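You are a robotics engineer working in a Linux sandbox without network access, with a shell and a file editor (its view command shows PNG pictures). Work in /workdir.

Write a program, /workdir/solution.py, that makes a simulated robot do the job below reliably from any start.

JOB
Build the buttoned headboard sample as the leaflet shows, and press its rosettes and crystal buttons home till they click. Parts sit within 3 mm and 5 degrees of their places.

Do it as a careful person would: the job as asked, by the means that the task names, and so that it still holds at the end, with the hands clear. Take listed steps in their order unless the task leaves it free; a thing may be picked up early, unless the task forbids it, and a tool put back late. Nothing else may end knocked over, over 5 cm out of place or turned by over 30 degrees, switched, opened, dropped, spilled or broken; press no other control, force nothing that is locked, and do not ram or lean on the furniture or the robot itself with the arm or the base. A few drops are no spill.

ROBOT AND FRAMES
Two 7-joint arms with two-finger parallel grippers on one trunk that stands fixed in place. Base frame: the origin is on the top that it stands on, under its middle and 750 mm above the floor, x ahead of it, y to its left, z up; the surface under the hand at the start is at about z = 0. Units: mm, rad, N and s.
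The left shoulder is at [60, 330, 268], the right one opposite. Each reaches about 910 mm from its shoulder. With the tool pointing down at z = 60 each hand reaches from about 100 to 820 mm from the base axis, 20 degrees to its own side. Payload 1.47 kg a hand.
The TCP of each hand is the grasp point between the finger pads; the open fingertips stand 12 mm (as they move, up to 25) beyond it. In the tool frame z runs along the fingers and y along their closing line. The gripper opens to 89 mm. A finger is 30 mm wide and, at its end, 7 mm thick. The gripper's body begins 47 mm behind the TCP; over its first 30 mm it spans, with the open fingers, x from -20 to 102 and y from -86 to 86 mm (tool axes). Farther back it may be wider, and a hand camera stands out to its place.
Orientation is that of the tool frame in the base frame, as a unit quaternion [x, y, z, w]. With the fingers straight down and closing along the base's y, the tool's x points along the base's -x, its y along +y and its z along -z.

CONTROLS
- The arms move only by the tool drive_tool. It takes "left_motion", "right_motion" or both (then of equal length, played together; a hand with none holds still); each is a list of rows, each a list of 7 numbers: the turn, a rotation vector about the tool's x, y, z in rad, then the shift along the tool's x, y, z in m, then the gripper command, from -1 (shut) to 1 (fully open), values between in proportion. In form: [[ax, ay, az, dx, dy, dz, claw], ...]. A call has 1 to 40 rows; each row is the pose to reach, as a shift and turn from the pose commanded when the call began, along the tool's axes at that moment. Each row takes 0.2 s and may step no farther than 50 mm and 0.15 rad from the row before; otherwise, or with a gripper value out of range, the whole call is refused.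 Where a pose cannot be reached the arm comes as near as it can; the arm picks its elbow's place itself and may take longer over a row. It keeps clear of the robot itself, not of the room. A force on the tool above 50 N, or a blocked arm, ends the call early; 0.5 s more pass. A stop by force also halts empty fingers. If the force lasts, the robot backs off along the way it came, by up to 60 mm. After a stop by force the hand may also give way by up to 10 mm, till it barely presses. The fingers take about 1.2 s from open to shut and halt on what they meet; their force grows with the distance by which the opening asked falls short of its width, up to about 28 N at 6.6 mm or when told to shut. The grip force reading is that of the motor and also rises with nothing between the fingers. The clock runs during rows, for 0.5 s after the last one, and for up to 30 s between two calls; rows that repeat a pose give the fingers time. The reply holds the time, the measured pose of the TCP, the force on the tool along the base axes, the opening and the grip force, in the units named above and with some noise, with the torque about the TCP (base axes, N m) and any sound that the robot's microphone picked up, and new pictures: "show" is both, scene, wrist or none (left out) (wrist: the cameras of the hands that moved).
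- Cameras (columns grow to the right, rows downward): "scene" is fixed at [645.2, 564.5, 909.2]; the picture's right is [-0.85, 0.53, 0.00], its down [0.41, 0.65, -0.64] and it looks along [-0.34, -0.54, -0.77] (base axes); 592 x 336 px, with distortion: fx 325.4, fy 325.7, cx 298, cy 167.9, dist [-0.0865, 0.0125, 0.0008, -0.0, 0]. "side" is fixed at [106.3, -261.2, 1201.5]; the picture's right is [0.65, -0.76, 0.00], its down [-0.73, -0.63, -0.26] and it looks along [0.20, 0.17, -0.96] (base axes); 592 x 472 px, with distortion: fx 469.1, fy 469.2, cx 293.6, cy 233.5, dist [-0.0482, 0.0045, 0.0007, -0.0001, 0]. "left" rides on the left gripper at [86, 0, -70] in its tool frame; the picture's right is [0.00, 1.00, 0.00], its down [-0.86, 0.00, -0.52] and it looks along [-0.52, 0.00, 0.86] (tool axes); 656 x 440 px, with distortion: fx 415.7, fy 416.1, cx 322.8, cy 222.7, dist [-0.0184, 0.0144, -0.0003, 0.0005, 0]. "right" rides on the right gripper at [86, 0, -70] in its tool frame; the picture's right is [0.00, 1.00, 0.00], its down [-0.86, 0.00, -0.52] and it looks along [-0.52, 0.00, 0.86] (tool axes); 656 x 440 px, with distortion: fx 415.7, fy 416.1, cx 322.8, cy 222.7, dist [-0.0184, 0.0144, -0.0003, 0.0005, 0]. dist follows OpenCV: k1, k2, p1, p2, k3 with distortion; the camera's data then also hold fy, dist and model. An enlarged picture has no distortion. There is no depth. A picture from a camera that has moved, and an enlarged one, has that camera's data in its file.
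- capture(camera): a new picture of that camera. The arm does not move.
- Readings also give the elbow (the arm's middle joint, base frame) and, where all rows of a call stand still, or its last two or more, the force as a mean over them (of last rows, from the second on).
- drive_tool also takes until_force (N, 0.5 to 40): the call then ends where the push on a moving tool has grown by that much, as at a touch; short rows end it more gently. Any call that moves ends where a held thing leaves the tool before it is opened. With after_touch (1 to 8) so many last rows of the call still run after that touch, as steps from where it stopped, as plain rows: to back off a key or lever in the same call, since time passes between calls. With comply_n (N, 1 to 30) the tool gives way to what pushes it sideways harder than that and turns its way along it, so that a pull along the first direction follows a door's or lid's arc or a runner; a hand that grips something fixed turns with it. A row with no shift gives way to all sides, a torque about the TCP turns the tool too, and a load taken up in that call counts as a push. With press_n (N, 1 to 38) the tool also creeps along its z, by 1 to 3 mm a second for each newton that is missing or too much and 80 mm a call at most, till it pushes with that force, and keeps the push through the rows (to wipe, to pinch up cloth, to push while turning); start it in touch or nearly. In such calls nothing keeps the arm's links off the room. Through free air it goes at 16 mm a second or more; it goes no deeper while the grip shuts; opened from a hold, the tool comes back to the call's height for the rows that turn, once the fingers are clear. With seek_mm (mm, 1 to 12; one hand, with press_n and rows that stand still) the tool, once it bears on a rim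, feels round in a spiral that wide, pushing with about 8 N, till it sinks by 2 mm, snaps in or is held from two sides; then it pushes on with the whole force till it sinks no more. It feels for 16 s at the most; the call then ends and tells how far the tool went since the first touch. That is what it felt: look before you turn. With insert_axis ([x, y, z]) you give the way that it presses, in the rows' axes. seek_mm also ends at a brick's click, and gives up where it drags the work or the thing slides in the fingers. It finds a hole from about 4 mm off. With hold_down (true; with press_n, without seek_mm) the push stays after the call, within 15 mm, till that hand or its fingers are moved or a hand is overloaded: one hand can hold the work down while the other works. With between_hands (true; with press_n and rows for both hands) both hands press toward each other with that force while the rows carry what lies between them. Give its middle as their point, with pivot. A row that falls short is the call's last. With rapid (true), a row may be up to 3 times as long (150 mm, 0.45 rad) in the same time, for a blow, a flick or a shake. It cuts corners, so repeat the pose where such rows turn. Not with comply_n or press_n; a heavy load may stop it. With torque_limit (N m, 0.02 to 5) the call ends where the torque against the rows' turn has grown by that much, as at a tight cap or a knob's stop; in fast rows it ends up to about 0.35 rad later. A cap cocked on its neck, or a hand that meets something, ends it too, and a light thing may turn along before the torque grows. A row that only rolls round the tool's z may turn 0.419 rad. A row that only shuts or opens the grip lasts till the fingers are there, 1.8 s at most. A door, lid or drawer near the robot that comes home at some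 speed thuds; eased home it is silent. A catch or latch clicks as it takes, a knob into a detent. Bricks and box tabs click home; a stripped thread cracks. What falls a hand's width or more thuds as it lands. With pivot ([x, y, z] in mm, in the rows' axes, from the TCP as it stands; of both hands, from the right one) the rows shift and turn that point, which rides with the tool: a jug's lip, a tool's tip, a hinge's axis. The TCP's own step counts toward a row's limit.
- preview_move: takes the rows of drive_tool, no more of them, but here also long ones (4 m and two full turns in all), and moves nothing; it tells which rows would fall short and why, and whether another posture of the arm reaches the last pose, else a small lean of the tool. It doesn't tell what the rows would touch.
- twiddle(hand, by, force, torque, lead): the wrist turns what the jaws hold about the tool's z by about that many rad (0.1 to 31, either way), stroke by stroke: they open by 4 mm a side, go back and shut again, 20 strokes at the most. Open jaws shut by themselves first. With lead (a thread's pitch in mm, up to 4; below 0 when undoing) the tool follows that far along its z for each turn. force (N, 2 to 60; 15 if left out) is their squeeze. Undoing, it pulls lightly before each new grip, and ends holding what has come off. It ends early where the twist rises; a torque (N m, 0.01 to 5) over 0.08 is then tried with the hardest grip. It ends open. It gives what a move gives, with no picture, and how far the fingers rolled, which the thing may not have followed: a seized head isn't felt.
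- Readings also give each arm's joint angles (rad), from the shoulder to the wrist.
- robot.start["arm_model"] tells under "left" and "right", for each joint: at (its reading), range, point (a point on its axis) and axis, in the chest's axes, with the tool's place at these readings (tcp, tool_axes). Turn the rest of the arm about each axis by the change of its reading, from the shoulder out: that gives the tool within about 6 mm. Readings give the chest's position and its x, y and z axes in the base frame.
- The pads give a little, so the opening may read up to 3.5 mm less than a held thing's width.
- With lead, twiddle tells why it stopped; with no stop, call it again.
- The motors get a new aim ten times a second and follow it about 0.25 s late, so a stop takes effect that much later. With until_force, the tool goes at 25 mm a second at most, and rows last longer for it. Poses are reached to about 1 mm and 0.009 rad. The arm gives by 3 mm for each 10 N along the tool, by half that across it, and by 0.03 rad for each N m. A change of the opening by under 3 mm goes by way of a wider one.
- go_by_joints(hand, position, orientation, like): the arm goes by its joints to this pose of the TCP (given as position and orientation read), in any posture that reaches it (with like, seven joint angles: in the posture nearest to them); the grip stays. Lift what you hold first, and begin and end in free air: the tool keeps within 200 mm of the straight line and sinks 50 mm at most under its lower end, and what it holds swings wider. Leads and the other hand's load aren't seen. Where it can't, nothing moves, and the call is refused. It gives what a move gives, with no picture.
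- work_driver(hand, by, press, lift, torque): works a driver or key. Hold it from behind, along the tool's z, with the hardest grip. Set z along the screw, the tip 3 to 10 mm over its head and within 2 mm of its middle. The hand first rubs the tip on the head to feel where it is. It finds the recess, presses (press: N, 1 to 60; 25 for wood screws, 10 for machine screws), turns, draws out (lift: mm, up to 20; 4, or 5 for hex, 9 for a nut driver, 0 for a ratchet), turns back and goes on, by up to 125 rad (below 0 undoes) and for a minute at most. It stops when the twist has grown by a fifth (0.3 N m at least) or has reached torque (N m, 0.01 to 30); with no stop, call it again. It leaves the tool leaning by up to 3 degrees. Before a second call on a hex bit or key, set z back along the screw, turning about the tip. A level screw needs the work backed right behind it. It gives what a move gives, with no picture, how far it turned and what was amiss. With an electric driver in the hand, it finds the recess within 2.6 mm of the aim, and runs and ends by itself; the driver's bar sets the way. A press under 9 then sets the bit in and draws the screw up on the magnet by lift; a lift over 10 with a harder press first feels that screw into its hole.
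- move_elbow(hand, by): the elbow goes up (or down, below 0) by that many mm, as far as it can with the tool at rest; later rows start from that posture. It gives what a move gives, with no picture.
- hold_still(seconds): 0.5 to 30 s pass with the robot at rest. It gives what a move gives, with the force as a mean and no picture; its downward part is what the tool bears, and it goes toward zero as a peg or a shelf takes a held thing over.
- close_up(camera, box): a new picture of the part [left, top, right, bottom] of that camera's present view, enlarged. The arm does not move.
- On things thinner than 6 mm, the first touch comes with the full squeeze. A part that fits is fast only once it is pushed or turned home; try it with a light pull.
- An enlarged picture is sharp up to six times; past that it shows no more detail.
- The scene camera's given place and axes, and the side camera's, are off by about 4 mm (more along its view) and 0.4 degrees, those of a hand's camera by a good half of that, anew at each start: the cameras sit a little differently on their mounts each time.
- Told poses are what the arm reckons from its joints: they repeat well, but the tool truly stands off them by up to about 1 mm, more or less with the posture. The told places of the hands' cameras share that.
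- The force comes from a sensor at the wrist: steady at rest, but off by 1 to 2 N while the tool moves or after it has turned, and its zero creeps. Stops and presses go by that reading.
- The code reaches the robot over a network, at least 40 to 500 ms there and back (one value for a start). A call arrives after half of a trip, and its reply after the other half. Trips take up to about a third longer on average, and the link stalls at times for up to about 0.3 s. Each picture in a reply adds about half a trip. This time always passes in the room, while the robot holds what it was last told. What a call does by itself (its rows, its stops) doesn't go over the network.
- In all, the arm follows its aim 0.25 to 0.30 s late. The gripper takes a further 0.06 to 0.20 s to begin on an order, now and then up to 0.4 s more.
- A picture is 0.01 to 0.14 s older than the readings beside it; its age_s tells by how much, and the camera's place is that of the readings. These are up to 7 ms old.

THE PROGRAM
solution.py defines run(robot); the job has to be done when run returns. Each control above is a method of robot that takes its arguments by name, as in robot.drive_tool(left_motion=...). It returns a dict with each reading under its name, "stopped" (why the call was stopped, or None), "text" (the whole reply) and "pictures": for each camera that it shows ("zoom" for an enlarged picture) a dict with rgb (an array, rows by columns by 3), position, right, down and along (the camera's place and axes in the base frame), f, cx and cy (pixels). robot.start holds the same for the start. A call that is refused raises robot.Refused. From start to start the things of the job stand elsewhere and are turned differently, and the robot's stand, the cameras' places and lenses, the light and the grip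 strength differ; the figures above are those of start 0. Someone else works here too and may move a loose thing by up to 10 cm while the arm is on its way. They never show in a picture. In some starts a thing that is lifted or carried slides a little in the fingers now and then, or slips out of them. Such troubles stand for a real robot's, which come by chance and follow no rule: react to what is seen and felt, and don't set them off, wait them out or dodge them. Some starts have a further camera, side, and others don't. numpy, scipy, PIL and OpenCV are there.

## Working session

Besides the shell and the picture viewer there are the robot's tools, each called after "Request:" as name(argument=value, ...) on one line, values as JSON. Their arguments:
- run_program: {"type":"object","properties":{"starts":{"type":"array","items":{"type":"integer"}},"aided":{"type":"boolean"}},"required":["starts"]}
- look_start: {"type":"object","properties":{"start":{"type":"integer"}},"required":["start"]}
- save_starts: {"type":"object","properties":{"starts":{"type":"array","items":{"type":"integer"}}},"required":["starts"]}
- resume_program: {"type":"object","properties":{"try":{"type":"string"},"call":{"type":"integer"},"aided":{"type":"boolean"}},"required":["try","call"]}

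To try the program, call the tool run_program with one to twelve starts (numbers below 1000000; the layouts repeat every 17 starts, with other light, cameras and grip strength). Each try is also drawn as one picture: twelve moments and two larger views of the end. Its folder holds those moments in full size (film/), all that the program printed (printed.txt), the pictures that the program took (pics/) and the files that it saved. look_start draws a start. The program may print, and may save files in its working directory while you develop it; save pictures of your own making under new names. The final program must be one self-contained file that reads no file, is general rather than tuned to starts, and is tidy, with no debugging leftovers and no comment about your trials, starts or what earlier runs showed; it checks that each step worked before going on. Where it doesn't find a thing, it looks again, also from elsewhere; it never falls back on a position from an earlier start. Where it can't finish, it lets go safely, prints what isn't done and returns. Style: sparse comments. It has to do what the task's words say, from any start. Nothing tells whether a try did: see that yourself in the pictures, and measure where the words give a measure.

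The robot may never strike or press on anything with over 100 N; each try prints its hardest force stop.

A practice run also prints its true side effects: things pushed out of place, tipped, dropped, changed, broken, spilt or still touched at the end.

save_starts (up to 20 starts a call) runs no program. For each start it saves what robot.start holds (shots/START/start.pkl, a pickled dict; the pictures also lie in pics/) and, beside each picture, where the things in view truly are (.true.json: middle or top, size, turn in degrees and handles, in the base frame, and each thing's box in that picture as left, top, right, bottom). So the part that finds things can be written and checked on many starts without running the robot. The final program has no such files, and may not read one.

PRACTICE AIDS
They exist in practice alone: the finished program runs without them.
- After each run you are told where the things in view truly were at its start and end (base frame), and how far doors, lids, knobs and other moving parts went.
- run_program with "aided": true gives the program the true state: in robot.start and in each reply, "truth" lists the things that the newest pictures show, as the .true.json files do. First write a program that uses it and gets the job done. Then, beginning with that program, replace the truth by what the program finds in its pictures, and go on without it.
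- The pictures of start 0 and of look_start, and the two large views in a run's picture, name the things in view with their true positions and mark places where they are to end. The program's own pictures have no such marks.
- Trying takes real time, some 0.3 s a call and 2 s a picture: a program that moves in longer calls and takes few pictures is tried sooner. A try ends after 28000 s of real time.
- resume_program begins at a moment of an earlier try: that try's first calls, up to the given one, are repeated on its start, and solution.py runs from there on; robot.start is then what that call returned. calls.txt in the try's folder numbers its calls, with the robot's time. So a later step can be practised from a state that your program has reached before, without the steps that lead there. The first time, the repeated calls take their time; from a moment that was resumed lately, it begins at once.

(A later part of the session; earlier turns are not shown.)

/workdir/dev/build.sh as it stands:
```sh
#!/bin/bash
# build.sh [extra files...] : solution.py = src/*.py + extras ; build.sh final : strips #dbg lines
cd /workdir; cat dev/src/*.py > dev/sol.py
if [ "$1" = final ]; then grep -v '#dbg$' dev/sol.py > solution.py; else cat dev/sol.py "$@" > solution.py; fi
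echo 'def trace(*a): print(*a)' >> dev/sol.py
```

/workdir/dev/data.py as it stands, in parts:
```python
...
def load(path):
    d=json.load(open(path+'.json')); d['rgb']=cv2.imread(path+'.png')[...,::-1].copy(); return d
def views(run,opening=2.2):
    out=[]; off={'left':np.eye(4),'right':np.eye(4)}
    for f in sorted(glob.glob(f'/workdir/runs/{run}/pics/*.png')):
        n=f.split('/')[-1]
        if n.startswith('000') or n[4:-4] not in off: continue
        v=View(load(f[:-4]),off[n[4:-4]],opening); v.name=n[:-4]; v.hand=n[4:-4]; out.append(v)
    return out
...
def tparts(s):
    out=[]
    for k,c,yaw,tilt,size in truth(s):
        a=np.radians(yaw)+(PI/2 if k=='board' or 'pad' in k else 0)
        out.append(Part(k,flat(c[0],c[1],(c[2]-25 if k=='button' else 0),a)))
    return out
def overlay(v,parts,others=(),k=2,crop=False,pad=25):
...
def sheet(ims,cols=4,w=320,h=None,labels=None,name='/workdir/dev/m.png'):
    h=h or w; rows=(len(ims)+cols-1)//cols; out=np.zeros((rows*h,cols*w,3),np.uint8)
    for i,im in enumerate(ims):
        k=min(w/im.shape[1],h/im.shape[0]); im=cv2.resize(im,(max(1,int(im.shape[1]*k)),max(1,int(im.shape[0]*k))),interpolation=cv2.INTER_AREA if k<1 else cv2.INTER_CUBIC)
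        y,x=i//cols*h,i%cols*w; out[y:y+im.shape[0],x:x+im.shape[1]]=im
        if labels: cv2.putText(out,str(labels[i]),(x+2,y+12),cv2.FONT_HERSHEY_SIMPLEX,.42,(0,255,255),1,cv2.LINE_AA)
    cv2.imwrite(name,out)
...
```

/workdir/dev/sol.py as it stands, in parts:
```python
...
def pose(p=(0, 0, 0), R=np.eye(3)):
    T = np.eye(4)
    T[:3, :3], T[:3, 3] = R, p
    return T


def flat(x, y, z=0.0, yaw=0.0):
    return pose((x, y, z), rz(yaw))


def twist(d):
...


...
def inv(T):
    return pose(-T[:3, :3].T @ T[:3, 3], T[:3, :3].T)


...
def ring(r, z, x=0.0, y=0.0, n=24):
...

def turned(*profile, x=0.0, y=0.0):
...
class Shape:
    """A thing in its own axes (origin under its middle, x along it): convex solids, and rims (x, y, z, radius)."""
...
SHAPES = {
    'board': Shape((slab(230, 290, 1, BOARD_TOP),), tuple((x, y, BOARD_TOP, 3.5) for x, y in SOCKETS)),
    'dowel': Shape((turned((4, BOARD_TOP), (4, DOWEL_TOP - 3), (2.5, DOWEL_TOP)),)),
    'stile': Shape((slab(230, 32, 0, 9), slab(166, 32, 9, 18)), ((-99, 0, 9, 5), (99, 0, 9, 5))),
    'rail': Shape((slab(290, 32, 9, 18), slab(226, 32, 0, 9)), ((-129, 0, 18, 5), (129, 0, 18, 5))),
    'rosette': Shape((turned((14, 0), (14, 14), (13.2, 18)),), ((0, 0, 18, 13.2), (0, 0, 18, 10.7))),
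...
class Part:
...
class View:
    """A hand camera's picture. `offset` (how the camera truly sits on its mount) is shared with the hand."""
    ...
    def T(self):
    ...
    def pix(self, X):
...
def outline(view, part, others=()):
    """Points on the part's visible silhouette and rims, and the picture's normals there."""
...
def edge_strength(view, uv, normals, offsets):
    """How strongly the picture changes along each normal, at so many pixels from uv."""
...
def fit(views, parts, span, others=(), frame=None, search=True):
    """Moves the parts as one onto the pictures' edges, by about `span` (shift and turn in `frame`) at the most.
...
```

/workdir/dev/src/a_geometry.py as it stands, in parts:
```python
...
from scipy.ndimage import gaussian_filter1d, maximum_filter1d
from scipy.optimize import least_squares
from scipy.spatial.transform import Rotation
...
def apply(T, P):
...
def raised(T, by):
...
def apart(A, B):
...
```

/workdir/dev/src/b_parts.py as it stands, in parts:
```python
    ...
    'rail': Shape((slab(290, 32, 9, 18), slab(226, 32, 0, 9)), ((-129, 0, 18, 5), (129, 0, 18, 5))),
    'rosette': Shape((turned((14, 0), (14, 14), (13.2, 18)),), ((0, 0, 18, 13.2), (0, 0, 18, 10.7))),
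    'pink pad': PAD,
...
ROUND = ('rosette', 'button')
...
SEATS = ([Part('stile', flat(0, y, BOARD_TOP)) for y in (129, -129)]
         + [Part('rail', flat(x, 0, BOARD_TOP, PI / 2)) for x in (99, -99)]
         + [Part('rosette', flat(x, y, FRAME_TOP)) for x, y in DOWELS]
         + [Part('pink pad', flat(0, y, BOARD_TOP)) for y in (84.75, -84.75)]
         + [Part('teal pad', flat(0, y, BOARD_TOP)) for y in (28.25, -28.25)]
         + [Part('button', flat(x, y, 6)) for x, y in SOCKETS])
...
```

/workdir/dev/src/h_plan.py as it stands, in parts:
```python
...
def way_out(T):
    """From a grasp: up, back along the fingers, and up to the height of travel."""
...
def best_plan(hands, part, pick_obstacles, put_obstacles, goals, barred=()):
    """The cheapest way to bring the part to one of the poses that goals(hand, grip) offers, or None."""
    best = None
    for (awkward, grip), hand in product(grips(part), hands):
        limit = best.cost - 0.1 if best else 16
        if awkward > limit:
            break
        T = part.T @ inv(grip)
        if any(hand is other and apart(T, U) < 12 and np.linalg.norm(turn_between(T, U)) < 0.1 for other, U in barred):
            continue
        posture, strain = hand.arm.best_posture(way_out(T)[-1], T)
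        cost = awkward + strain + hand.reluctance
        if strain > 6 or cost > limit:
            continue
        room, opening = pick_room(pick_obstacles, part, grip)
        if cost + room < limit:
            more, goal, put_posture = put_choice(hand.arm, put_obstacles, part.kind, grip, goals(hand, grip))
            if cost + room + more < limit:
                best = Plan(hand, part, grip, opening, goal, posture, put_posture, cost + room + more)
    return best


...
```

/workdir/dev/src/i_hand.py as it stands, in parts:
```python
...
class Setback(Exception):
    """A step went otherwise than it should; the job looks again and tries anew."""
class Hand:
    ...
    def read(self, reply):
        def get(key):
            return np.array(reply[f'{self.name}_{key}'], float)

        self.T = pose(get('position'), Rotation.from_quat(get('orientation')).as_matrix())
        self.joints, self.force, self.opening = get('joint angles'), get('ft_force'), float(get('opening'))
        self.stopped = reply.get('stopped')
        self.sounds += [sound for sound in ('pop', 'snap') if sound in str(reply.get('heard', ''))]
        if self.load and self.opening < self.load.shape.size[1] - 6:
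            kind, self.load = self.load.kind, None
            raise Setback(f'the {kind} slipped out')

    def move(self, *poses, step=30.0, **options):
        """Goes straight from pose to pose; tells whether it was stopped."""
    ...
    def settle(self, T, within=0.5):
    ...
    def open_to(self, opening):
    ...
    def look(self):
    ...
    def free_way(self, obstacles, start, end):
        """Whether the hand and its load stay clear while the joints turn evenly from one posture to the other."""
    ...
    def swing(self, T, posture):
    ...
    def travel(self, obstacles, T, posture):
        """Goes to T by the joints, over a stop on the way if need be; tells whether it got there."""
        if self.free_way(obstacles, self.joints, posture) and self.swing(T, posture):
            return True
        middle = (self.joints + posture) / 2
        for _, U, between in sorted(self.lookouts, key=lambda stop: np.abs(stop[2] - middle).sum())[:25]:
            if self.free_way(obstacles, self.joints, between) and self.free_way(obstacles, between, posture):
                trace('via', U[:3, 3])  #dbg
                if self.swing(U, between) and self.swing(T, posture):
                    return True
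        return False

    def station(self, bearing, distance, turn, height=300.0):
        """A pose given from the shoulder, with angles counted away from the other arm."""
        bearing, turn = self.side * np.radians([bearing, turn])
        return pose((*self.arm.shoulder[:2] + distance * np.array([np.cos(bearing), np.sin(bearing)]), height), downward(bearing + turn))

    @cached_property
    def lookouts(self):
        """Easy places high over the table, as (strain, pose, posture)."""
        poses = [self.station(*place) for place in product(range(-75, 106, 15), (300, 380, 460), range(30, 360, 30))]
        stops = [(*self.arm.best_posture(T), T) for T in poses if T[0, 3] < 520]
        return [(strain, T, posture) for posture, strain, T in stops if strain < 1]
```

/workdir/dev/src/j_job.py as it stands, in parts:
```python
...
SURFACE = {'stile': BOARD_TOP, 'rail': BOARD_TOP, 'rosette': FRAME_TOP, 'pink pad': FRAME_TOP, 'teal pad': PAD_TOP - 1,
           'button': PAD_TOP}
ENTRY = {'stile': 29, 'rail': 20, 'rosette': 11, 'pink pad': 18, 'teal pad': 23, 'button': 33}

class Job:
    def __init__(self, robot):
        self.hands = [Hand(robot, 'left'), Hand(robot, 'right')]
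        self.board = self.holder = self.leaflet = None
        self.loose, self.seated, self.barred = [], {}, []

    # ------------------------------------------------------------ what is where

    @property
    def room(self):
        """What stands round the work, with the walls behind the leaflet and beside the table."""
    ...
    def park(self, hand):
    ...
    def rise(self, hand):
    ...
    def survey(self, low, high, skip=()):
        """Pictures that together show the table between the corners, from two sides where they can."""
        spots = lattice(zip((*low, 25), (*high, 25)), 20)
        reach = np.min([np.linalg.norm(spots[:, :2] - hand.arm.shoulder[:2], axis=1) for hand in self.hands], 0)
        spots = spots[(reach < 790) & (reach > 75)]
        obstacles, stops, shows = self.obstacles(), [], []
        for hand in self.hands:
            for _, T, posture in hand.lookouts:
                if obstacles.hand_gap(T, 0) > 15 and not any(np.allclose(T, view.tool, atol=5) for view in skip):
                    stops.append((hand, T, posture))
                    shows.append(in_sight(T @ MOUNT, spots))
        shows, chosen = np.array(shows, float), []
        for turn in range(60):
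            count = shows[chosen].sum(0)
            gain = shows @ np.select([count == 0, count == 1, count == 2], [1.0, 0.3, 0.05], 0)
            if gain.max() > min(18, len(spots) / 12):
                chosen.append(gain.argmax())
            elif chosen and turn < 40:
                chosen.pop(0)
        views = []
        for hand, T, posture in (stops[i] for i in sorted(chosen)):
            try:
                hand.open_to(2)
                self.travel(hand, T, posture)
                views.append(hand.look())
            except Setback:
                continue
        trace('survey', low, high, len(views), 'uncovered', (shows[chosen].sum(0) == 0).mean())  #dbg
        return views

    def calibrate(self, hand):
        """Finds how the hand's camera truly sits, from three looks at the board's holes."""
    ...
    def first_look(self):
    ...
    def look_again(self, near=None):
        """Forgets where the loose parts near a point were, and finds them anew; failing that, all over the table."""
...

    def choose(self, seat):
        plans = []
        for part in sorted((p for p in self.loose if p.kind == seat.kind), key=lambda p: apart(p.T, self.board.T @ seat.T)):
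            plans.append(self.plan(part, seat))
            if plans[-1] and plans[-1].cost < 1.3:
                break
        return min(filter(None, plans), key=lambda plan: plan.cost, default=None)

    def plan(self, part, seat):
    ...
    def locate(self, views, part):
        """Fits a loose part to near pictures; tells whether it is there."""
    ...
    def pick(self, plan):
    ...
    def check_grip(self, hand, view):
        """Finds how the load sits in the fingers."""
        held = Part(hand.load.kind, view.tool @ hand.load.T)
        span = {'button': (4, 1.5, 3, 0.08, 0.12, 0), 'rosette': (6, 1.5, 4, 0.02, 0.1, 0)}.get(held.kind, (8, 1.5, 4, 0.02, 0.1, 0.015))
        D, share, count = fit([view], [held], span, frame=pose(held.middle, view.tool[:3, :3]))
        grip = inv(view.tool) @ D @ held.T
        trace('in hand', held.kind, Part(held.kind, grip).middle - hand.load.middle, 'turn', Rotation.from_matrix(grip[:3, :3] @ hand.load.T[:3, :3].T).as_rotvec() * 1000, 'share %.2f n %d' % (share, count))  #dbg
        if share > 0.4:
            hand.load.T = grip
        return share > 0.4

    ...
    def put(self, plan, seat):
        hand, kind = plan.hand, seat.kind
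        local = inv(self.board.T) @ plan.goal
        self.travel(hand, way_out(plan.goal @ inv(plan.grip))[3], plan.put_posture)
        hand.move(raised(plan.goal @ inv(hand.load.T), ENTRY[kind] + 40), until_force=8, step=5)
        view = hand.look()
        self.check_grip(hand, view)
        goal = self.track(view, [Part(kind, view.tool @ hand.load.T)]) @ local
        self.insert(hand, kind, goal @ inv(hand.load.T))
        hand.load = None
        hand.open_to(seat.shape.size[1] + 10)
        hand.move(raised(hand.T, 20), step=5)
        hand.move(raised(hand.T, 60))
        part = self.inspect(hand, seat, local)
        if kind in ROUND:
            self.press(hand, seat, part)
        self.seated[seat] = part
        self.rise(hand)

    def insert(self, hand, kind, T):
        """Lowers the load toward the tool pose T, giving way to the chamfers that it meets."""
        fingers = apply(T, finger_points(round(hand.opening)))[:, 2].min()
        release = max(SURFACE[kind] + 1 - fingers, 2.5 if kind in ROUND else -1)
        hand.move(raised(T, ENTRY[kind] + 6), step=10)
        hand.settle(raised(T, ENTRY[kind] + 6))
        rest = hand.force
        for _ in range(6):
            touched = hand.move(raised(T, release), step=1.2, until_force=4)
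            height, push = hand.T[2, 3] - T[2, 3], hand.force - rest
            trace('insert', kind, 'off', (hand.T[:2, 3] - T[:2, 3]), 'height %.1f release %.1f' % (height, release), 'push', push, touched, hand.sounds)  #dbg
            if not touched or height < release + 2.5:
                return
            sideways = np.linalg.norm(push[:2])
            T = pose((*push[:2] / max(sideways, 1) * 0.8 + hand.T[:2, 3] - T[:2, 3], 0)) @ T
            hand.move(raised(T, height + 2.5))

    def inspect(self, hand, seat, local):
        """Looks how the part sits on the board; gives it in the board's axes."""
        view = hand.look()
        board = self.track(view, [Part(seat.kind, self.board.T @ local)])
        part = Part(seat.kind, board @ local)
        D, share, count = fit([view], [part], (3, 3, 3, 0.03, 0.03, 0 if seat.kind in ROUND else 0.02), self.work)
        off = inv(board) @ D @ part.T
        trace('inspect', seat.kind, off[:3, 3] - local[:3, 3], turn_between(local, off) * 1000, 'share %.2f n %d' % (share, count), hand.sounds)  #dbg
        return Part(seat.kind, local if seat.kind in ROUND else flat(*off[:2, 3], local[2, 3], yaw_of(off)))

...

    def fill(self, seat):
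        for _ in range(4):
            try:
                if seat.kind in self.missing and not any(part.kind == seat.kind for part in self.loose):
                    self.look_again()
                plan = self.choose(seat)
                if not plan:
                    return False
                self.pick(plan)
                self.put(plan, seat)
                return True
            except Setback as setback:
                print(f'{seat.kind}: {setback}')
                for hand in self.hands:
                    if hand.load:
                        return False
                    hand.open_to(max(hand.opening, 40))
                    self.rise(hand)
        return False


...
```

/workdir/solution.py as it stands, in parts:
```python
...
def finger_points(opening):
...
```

View /workdir/dev/m.png

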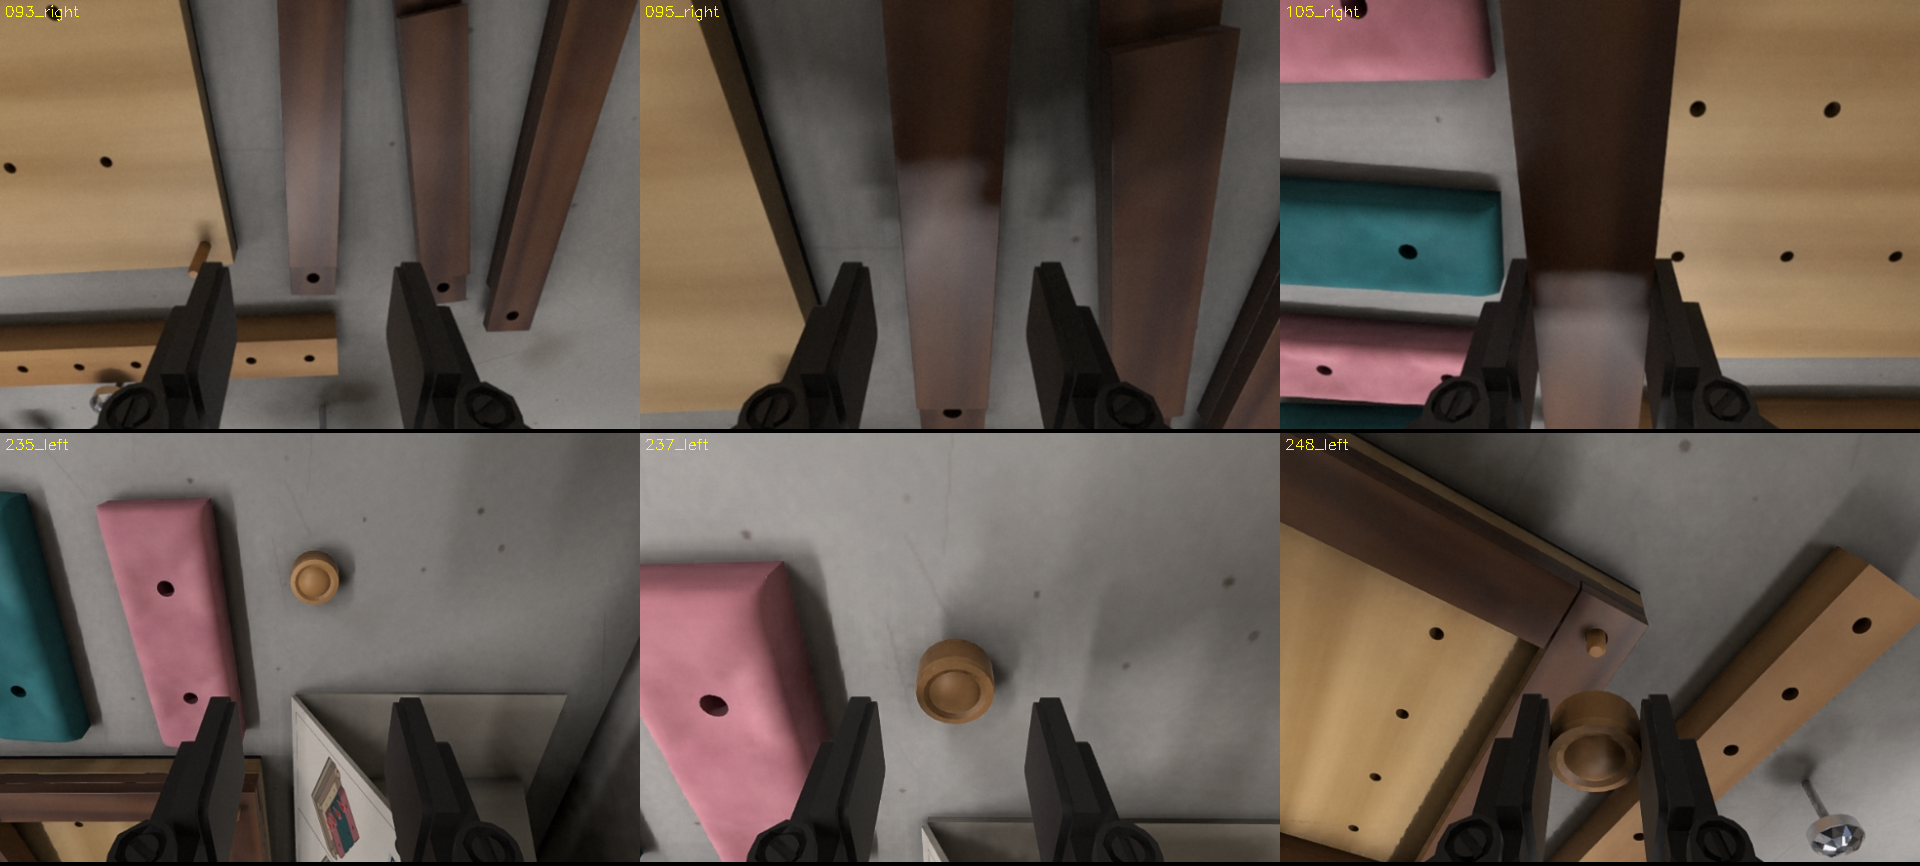

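```bash
cd /workdir && cat > dev/t12.py <<'E'
from data import *
off=twist(np.r_[0.2,-0.2,1.3,-.0005,-.0002,-.0003])
P=tparts(0); r=[p for p in P if p.kind=='rosette']
ims=[]
for n,o,i in (('235',44,1),('237',44,1),('267',44,0),('269',44,0)):
    v=View(load(f'/workdir/runs/010_start0/pics/{n}_left'),off,o)
    print(r[i].T[:3,3], v.tool[:3,3])
    ims.append(overlay(v,[r[i]],k=5,crop=True))
    D,q,c=fit([v],[r[i]],(7,7,0,0,0,0)); p=Part('rosette',D@r[i].T); print(p.T[:3,3],q)
    ims.append(overlay(v,[p],k=5,crop=True))
sheet(ims,4,450)
E
cd dev && python3 t12.py
```

```text
[367. 300.   0.] [633.65 210.59 159.89]
[367. 300.   0.] 0.0
[367. 300.   0.] [633.65 212.27  58.42]
[367. 300.   0.] 0.0
[222. 374.   0.] [366.48 299.27 159.9 ]
[225.05 374.81   0.  ] 0.6015332653382508
[222. 374.   0.] [367.51 300.84  58.89]
[222. 374.   0.] 0.0
```

View /workdir/dev/m.png

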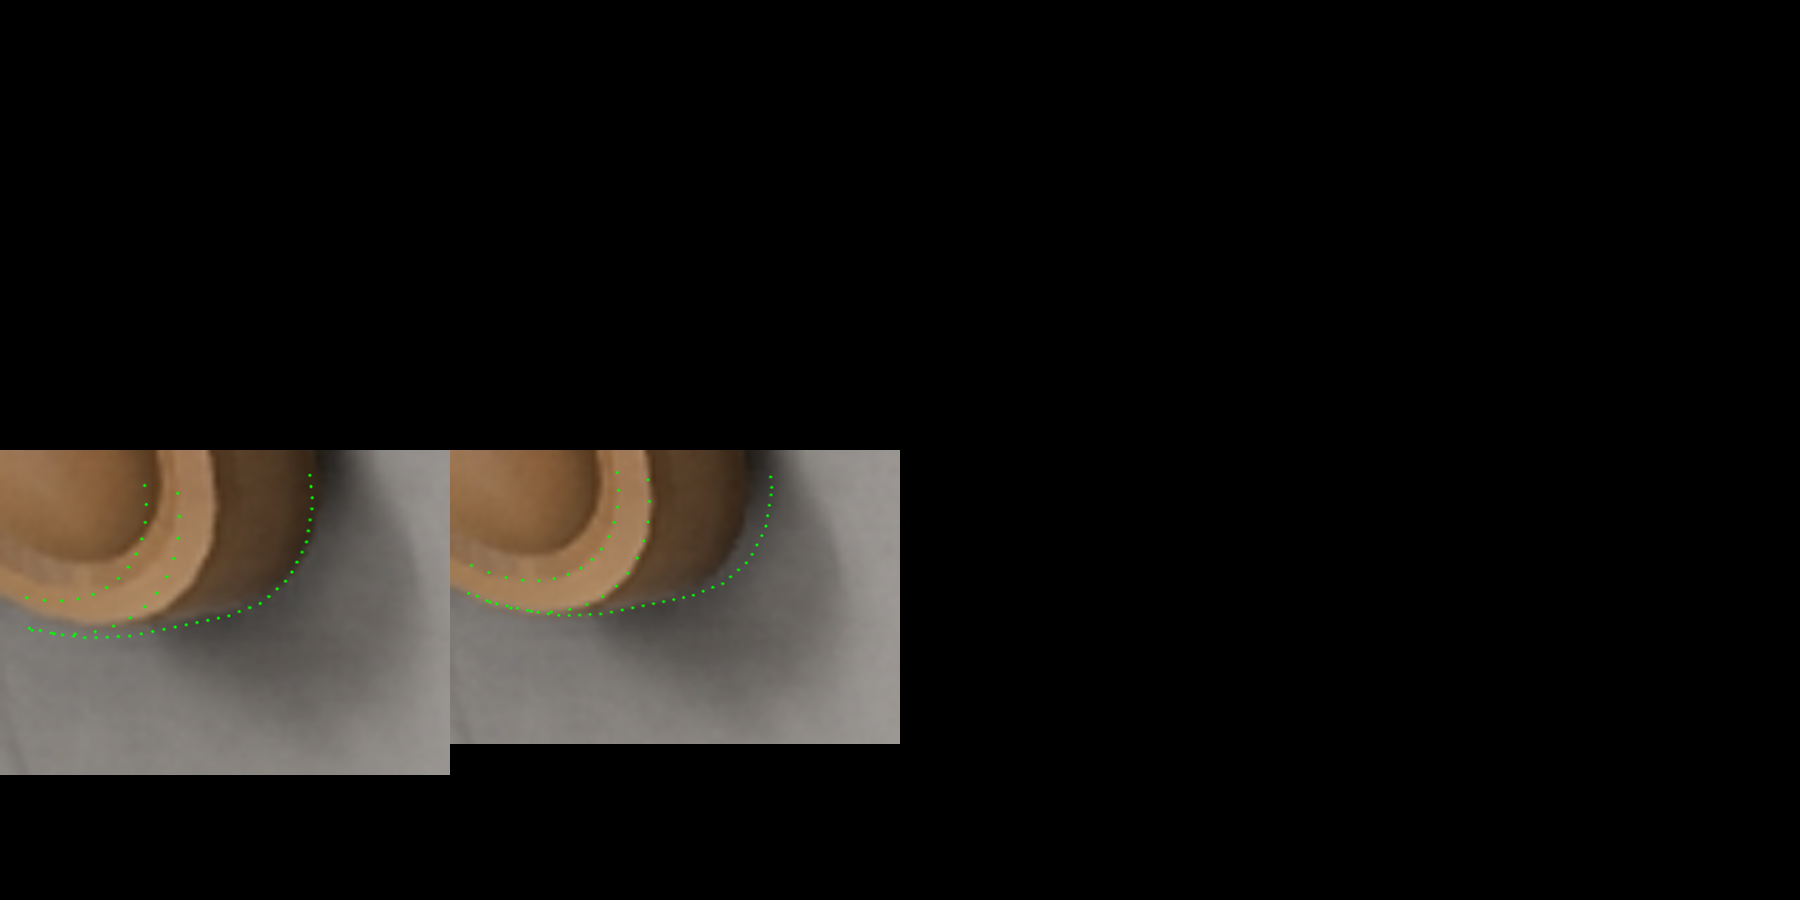

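```bash
cd /workdir && cat > dev/t12.py <<'E'
from data import *
off=twist(np.r_[0.2,-0.2,1.3,-.0005,-.0002,-.0003])
P=tparts(0); r=[p for p in P if p.kind=='rosette']
for p in r: print(p.T[:3,3])
ims=[]
r=sorted(r,key=lambda p:-p.T[0,3])
for n,o,i in (('235',44,0),('237',44,0),('267',44,2),('269',44,2)):
    v=View(load(f'/workdir/runs/010_start0/pics/{n}_left'),off,o)
    im=overlay(v,[],k=8); c=r[i].T[:3,3]
    for rr,z,col in ((14,0,(0,255,0)),(14,13,(0,0,255)),(13,14,(255,0,0)),(10.5,14,(255,255,0)),(1,18,(255,255,255))):
        for u in v.pix(ring(rr,z,c[0],c[1],48)): cv2.circle(im,tuple(np.round(((u+.5)*8-.5)*16).astype(int)),16,col,-1,cv2.LINE_AA,4)
    u=v.pix(c+(0,0,9))*8; s=int(8*415*22/np.linalg.norm(v.T[:3,3]-c))
    ims.append(im[int(u[1])-s:int(u[1])+s,int(u[0])-s:int(u[0])+s])
sheet(ims,2,700)
E
cd dev && python3 t12.py; head -c 900 ../shots/0/pics/000_left.true.json
```

```text
[222. 374.   0.]
[367. 300.   0.]
[450. 320.   0.]
[633. 211.   0.]
{"time_s": 0.0, "things": [{"name": "plywood backboard", "centre": [479.0, -83.0, 24.0], "size": [290.0, 230.0, 47.0], "yaw": -89.0, "tilt": 0, "foot_top_z": [0.0, 47.0], "box": [-13, 57, 295, 275]}, {"name": "short stile", "centre": [442.0, -285.0, 9.0], "size": [230.0, 32.0, 18.0], "yaw": -3.0, "tilt": 0, "foot_top_z": [0.0, 18.0], "box": [-13, 187, 6, 237]}, {"name": "long rail", "centre": [436.0, -424.0, 9.0], "size": [290.0, 32.0, 18.0], "yaw": -1.0, "tilt": 0, "foot_top_z": [0.0, 18.0]}, {"name": "short stile", "centre": [427.0, -358.0, 9.0], "size": [230.0, 32.0, 18.0], "yaw": 9.0, "tilt": 0, "foot_top_z": [0.0, 18.0]}, {"name": "long rail", "centre": [434.0, -528.0, 9.0], "size": [290.0, 32.0, 18.0], "yaw": -171.0, "tilt": 0, "foot_top_z": [0.0, 18.0]}, {"name": "pink velvet pad", "centre": [347.0, 173.0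, 13.0], "size": [56.0, 164.0, 25.0], "yaw": -5.0, "tilt": 0, "foot_top_z": [
```

View /workdir/dev/m.png

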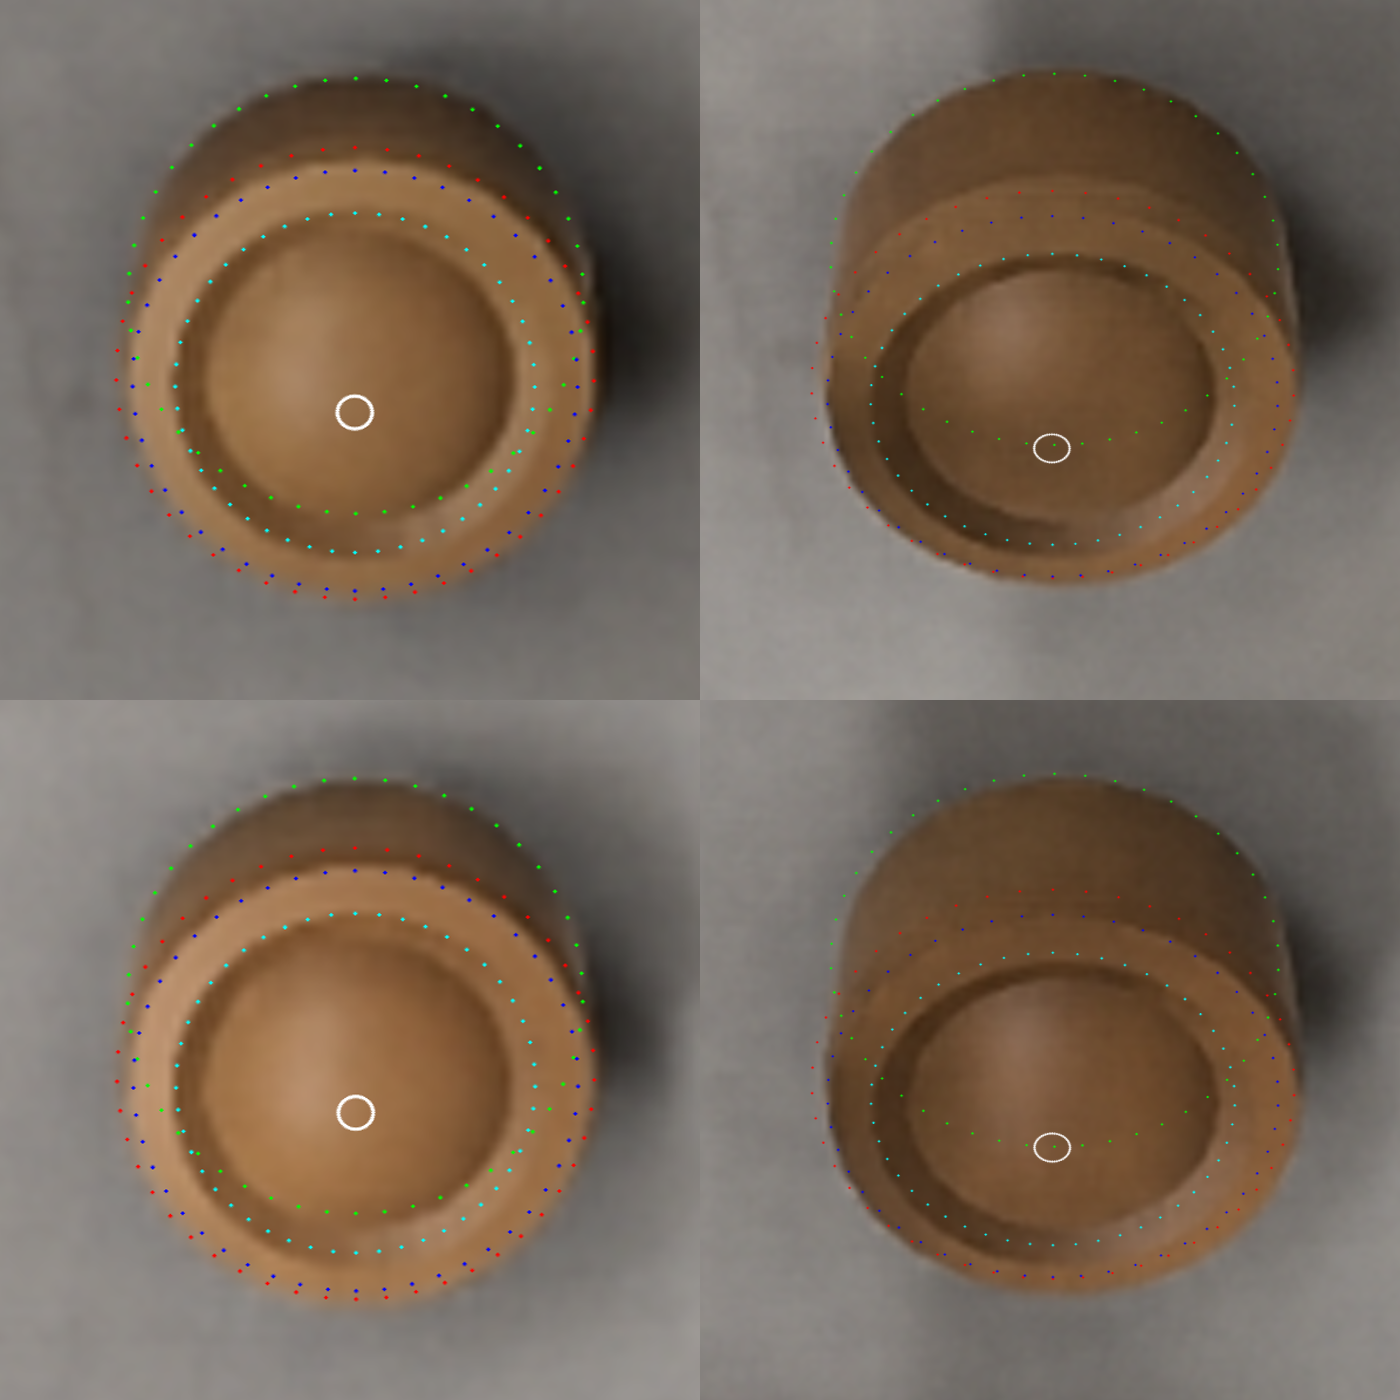

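```bash
cd /workdir && cat > dev/shapefit.py <<'E'
from data import *
import sol
def quality(v,p,others=()):
    P,n=outline(v,p,others); e=edge_strength(v,v.pix(P),n,np.zeros((len(P),1)))[:,0]
    return np.mean(np.sqrt(e+1e-6))
def tune(kind,make,x,cases,steps=(.6,.3,.15)):
    """cases: (view, part, span[, others]); coordinate search over shape numbers"""
    def cost(x,keep=False):
        sol.SHAPES[kind]=make(*x); q=[]
        for c in cases:
            v,p,span=c[:3]; o=c[3] if len(c)>3 else ()
            D,_,_=fit([v],[p],span,o,search=keep); n=Part(kind,D@p.T); q.append(quality(v,n,o))
            if keep: p.T=n.T
        return np.mean(q)
    x=np.array(x,float); best=cost(x,True)
    for s in steps:
        for rep in range(3):
            ch=False
            for i in range(len(x)):
                for d in (s,-s):
                    y=x.copy(); y[i]+=d; c=cost(y)
                    if c>best: best,x,ch=c,y,True; break
            cost(x,True); best=cost(x)
            if not ch: break
        print(s,x,best)
    cost(x,True); return x
E
cat > dev/t12.py <<'E'
from shapefit import *
off=twist(np.r_[0.2,-0.2,1.3,-.0005,-.0002,-.0003])
cases=[]
for n,o,c in (('235',44,(633,211)),('237',44,(633,211)),('267',44,(367,300)),('269',44,(367,300))):
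    v=View(load(f'/workdir/runs/010_start0/pics/{n}_left'),off,o); cases.append((v,Part('rosette',flat(*c)),(2,2,0,0,0,0)))
for n in ('248','278'):
    v=View(load(f'/workdir/runs/010_start0/pics/{n}_left'),off,27.5); cases.append((v,Part('rosette',v.tool@pose((0,0,24.8+4),np.diag([-1.,1,-1]))),(3,2,3,0,0,0)))
mk=lambda r,z,r1,z1,r2,z2: Shape((turned((r,0),(r,z),(r1,z1),(2,18)),),((0,0,z,r),(0,0,z1,r1),(0,0,z2,r2)))
x=tune('rosette',mk,(13.8,12.5,10.8,14.3,9,13),cases)
for v,p,_ in cases: print(p.T[:3,3],(inv(v.tool)@p.T)[:3,3])
sheet([overlay(v,[p],k=6,crop=True,pad=8) for v,p,_ in cases],3,450)
E
cd dev && python3 t12.py
```

```text
0.6 [14.4 12.5 10.8 14.3  9.  13. ] 0.3997500478288834
0.3 [14.1 13.1 10.8 14.3  9.  13.3] 0.4100371294840772
0.15 [14.1  13.55 10.95 14.75  9.   13.6 ] 0.4125505861078353
[633.37 211.3    0.  ] [  0.05  -0.33 159.89]
[633.54 211.11   0.  ] [-0.98  0.14 58.42]
[367.17 299.88   0.  ] [  0.92   0.38 159.9 ]
[367.66 299.5    0.  ] [-1.37  0.4  58.89]
[ 380.55 -210.42   88.3 ] [-1.45  0.09 28.03]
[378.7   42.51  88.16] [-1.62  0.04 26.75]
```

View /workdir/dev/m.png

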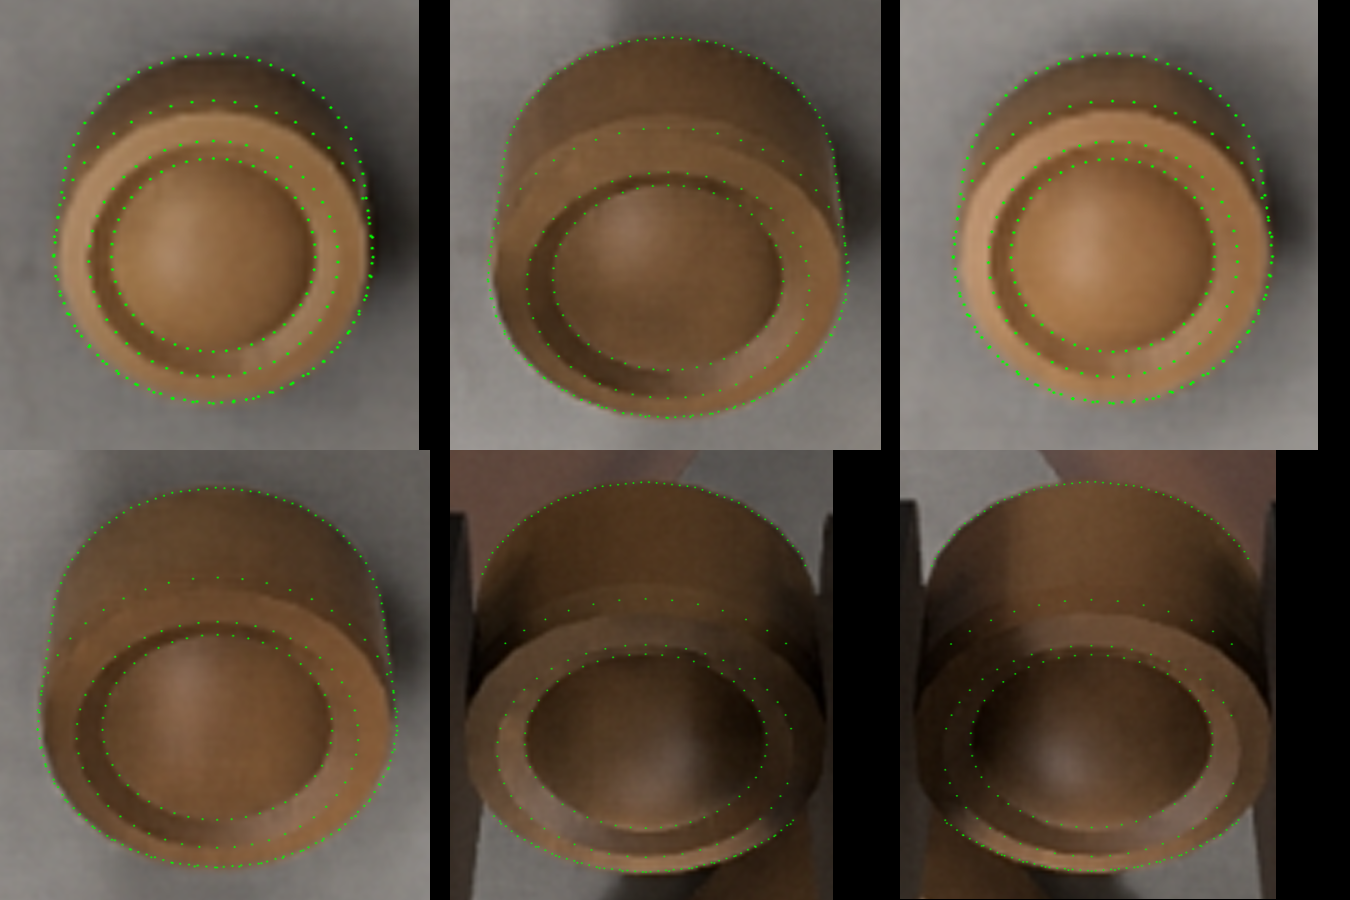

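```bash
cd /workdir && python3 - <<'E'
import re
def sub(f,a,b):
    s=open(f).read(); assert s.count(a)==1,(f,a,s.count(a)); open(f,'w').write(s.replace(a,b))
sub('dev/src/b_parts.py',"""Shape((turned((14, 0), (14, 14), (13.2, 18)),), ((0, 0, 18, 13.2), (0, 0, 18, 10.7))),""",
 """Shape((turned((14, 0), (14, 12.5), (13.6, 14), (11, 14.8), (2, 18)),),
                     ((0, 0, 14, 13.6), (0, 0, 14.8, 11), (0, 0, 13.6, 9))),""")
sub('dev/src/a_geometry.py',"from scipy.optimize import least_squares","from scipy.optimize import least_squares, linear_sum_assignment")
sub('dev/src/i_hand.py','''        middle = (self.joints + posture) / 2
        for _, U, between in sorted(self.lookouts, key=lambda stop: np.abs(stop[2] - middle).sum())[:25]:
            if self.free_way(obstacles, self.joints, between) and self.free_way(obstacles, between, posture):
                trace('via', U[:3, 3])  #dbg
                if self.swing(U, between) and self.swing(T, posture):
                    return True
        return False
''','''        middle = (self.joints + posture) / 2
        for _, U, between in sorted(self.lookouts, key=lambda stop: np.abs(stop[2] - middle).sum())[:25]:
            if self.free_way(obstacles, self.joints, between) and self.free_way(obstacles, between, posture):
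                trace('via', U[:3, 3])  #dbg
                if self.swing(U, between):
                    return self.swing(T, posture)
        return False

    def feel(self, depth=1.2):
        """Leans a little harder on what it has touched; gives the force with which that pushes back."""
        touch = self.T
        self.move(*[raised(touch, -depth)] * 4)
        pressing = self.force
        self.move(*[raised(touch, 2)] * 4)
        return pressing - self.force

    def effort(self, p):
        """How hard a place is to work at: far from this arm's shoulder, or near the other's."""
        own, other = (np.linalg.norm(p[:2] - self.arm.shoulder[:2] * (1, side)) for side in (1, -1))
        return (max(0, own - 580) / 90) ** 2 + (max(0, 290 - other) / 60) ** 2
''')
sub('dev/src/h_plan.py',"cost = awkward + strain + hand.reluctance","cost = awkward + strain + hand.reluctance + hand.effort(part.middle) / 2")
sub('dev/src/j_job.py','''    def choose(self, seat):
        plans = []
        for part in sorted((p for p in self.loose if p.kind == seat.kind), key=lambda p: apart(p.T, self.board.T @ seat.T)):
            plans.append(self.plan(part, seat))
            if plans[-1] and plans[-1].cost < 1.3:
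                break
        return min(filter(None, plans), key=lambda plan: plan.cost, default=None)
''','''    def choose(self, kind):
        """Shares the seats out among the loose parts by reach, and plans for the pair that is easiest now."""
        parts = [part for part in self.loose if part.kind == kind]
        seats = [seat for seat in SEATS if seat.kind == kind and seat not in self.seated]
        efforts = np.array([[min(hand.effort(part.middle) + hand.effort(place) for hand in self.hands)
                             + np.linalg.norm(part.middle - place) / 1000
                             for place in (apply(self.board.T, seat.middle) for seat in seats)] for part in parts])
        shared = sorted(zip(*linear_sum_assignment(efforts)), key=lambda pair: efforts[pair])
        plans = []
        for i, j in shared + [(i, efforts[i].argmin()) for i, j in shared if j != efforts[i].argmin()]:
            plan = self.plan(parts[i], seats[j])
            if plan:
                plans.append((plan.cost + 3 * ((i, j) not in shared), plan, seats[j]))
                if plan.cost < 1.5:
                    break
        return min(plans, key=lambda option: option[0], default=(0, None, None))[1:]
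''')
sub('dev/src/j_job.py','''        views = []
        for stage in (slice(2, 0, -1), slice(0, None, -1)):
            views.append(hand.look())
            if not self.locate(views, part):
                self.rise(hand)
                self.look_again(part.middle)
                raise Setback(f"the {part.kind} isn't where it was")
            way = way_out(part.T @ inv(plan.grip))
            if len(views) == 2:
                hand.settle(way[1], 1.0)
            if hand.move(*way[stage], step=5 if len(views) == 1 else 2.5, until_force=5):
''','''        for last in (False, True):
            if not self.locate([hand.look()], part):
                self.rise(hand)
                self.look_again(part.middle)
                raise Setback(f"the {part.kind} isn't where it was")
            way = way_out(part.T @ inv(plan.grip))
            if last:
                hand.settle(way[1], 1.0)
            if hand.move(*(way[:1] if last else way[2:0:-1]), step=2.5 if last else 5, until_force=5):
''')
sub('dev/src/j_job.py',"(8, 1.5, 4, 0.02, 0.1, 0.015))","(8 * ('pad' in held.kind), 1.5, 4, 0.02, 0.1, 0.015))")
s=open('dev/src/j_job.py').read()
a=s.index("    def insert("); b=s.index("    def inspect(")
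s=s[:a]+'''    def insert(self, hand, kind, T, outward):
        """Lowers the load toward the tool pose T, giving way to chamfers and trying beside where it lands on a flat."""
        fingers = apply(T, finger_points(round(hand.opening)))[:, 2].min()
        release = max(SURFACE[kind] + 1 - fingers, 2.5 if kind in ROUND else -1)
        pokes = [T[:2, :2] @ poke for poke in POKES[kind]]
        aim = T
        hand.move(raised(T, ENTRY[kind] + 6), step=10)
        hand.settle(raised(T, ENTRY[kind] + 6))
        for _ in range(len(pokes) + 6):
            touched = hand.move(raised(aim, release), step=1.2, until_force=4)
            height = hand.T[2, 3] - T[2, 3]
            trace('insert', kind, 'off', (hand.T[:2, 3] - T[:2, 3]), 'height %.1f release %.1f' % (height, release), touched, hand.sounds)  #dbg
            if not touched or height < release + 2.5:
                return True
            push = hand.feel()
            trace('   push', push, hand.torque)  #dbg
            if np.linalg.norm(push[:2]) > max(0.8, 0.4 * push[2]):
                shift = hand.T[:2, 3] - T[:2, 3] + 0.8 * push[:2] / np.linalg.norm(push[:2])
            elif kind == 'rail' and height < 12:
                shift = aim[:2, 3] - T[:2, 3] + 0.7 * outward
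            elif pokes:
                shift = pokes.pop(0)
            else:
                break
            aim = flat(*shift) @ T
            hand.settle(raised(aim, height + 2))
        return False

'''+s[b:]
a=s.index("    def fill(")
s=s[:a]+'''    def fill(self, kind):
        for _ in range(4):
            try:
                if not any(part.kind == kind for part in self.loose):
                    self.look_again()
                    if not any(part.kind == kind for part in self.loose):
                        return False
                plan, seat = self.choose(kind)
                if not plan:
                    return False
                self.pick(plan)
                self.put(plan, seat)
                return True
            except Setback as setback:
                print(f'{kind}: {setback}')
                trace('SETBACK')  #dbg
                for hand in self.hands:
                    if hand.load:
                        return False
                    hand.open_to(max(hand.opening, 40))
                    self.rise(hand)
        return False


def run(robot):
    job = Job(robot)
    job.first_look()
    for seat in SEATS:
        if not job.fill(seat.kind):
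            print('not done:', seat.kind)
            break
    for hand in job.hands:
        job.park(hand)
'''
s=s.replace('''        self.insert(hand, kind, goal @ inv(hand.load.T))
''','''        outward = self.board.T[:2, :2] @ np.sign(seat.T[:2, 3])
        if not self.insert(hand, kind, flat(*OUTWARD.get(kind, 0) * outward) @ goal @ inv(hand.load.T), outward):
            raise Setback(f"the {kind} won't go in")
''').replace('''

class Job:''','''OUTWARD = {'stile': 0.6, 'rail': 0.6, 'pink pad': 0.3}
ALONG = [(x, 0) for x in (3, -3, 6, -6, 9, -9)]
AROUND = [(1.5 * x, 1.5 * y) for x, y in ((1, 0), (-1, 0), (0, 1), (0, -1), (2, 0), (-2, 0))]
POKES = {'stile': ALONG, 'rail': ALONG, 'rosette': AROUND, 'pink pad': AROUND, 'teal pad': AROUND, 'button': AROUND}


class Job:''',1)
open('dev/src/j_job.py','w').write(s)
sub('dev/src/i_hand.py',"        self.stopped = reply.get('stopped')\n","        self.stopped = reply.get('stopped')\n        self.torque = get('ft_torque') * 1000  #dbg\n")
E
cat > dev/debug.py <<'E'


# ---- dev only
import pickle, sys
np.set_printoptions(precision=1, suppress=True, linewidth=200)
_state = {'calls': 0, 'clock': 0}
_fits = []
def trace(*a):
    print(f"[{_state['calls']}]", *a)
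class _Spy:
    def __init__(s, r): s.r = r; s.start = r.start; s.Refused = r.Refused
    def __getattr__(s, n):
        def f(**kw):
            o = getattr(s.r, n)(**kw); _state['calls'] += 1; _state['reply'] = o
            if o.get('heard'): trace('HEARD', o['heard'])
            st = o.get('stopped')
            if st and ('until_force' not in kw or 'as much as was asked' not in st): trace('STOPPED', n, st[:200])
            return o
        return f
_look = Hand.look
def _looked(hand):
    v = _look(hand); v.id = _state['calls']; o = _state['reply']; p = dict(o['pictures'][hand.name])
    p['rgb'] = cv2.imencode('.jpg', p['rgb'][..., ::-1], [cv2.IMWRITE_JPEG_QUALITY, 97, cv2.IMWRITE_JPEG_SAMPLING_FACTOR, cv2.IMWRITE_JPEG_SAMPLING_FACTOR_444])[1]
    _views[v.id] = (hand.name, p, hand.opening, o.get('truth')); _offsets[hand.name] = hand.offset
    return v
_views, _offsets = {}, {}
Hand.look = _looked
_fit = fit
def fit(views, parts, span, others=(), frame=None, search=True):
    out = _fit(views, parts, span, others, frame, search)
    who = sys._getframe(1).f_code.co_name
    if who not in ('confirm', 'find_leaflet', 'calibrate'):
        _fits.append((_state['calls'], who, [v.id for v in views], [(p.kind, p.T.copy()) for p in parts], span, [(p.kind, p.T.copy()) for p in others], frame, out))
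    return out
_run = run
def run(robot):
    import time; t0 = time.process_time()
    try:
        _run(_Spy(robot)); print('cpu %.0f' % (time.process_time() - t0))
    finally:
        pickle.dump((_views, _offsets, _fits), open('log.pkl', 'wb'))
E
sed -i "s/                trace('  found', \(.*\))  #dbg/                part.score > 0.24 and trace('  found', \1)  #dbg/" dev/src/j_job.py
bash dev/build.sh dev/debug.py; python3 -c "import ast;ast.parse(open('solution.py').read())"
```

```text
(no output)
```

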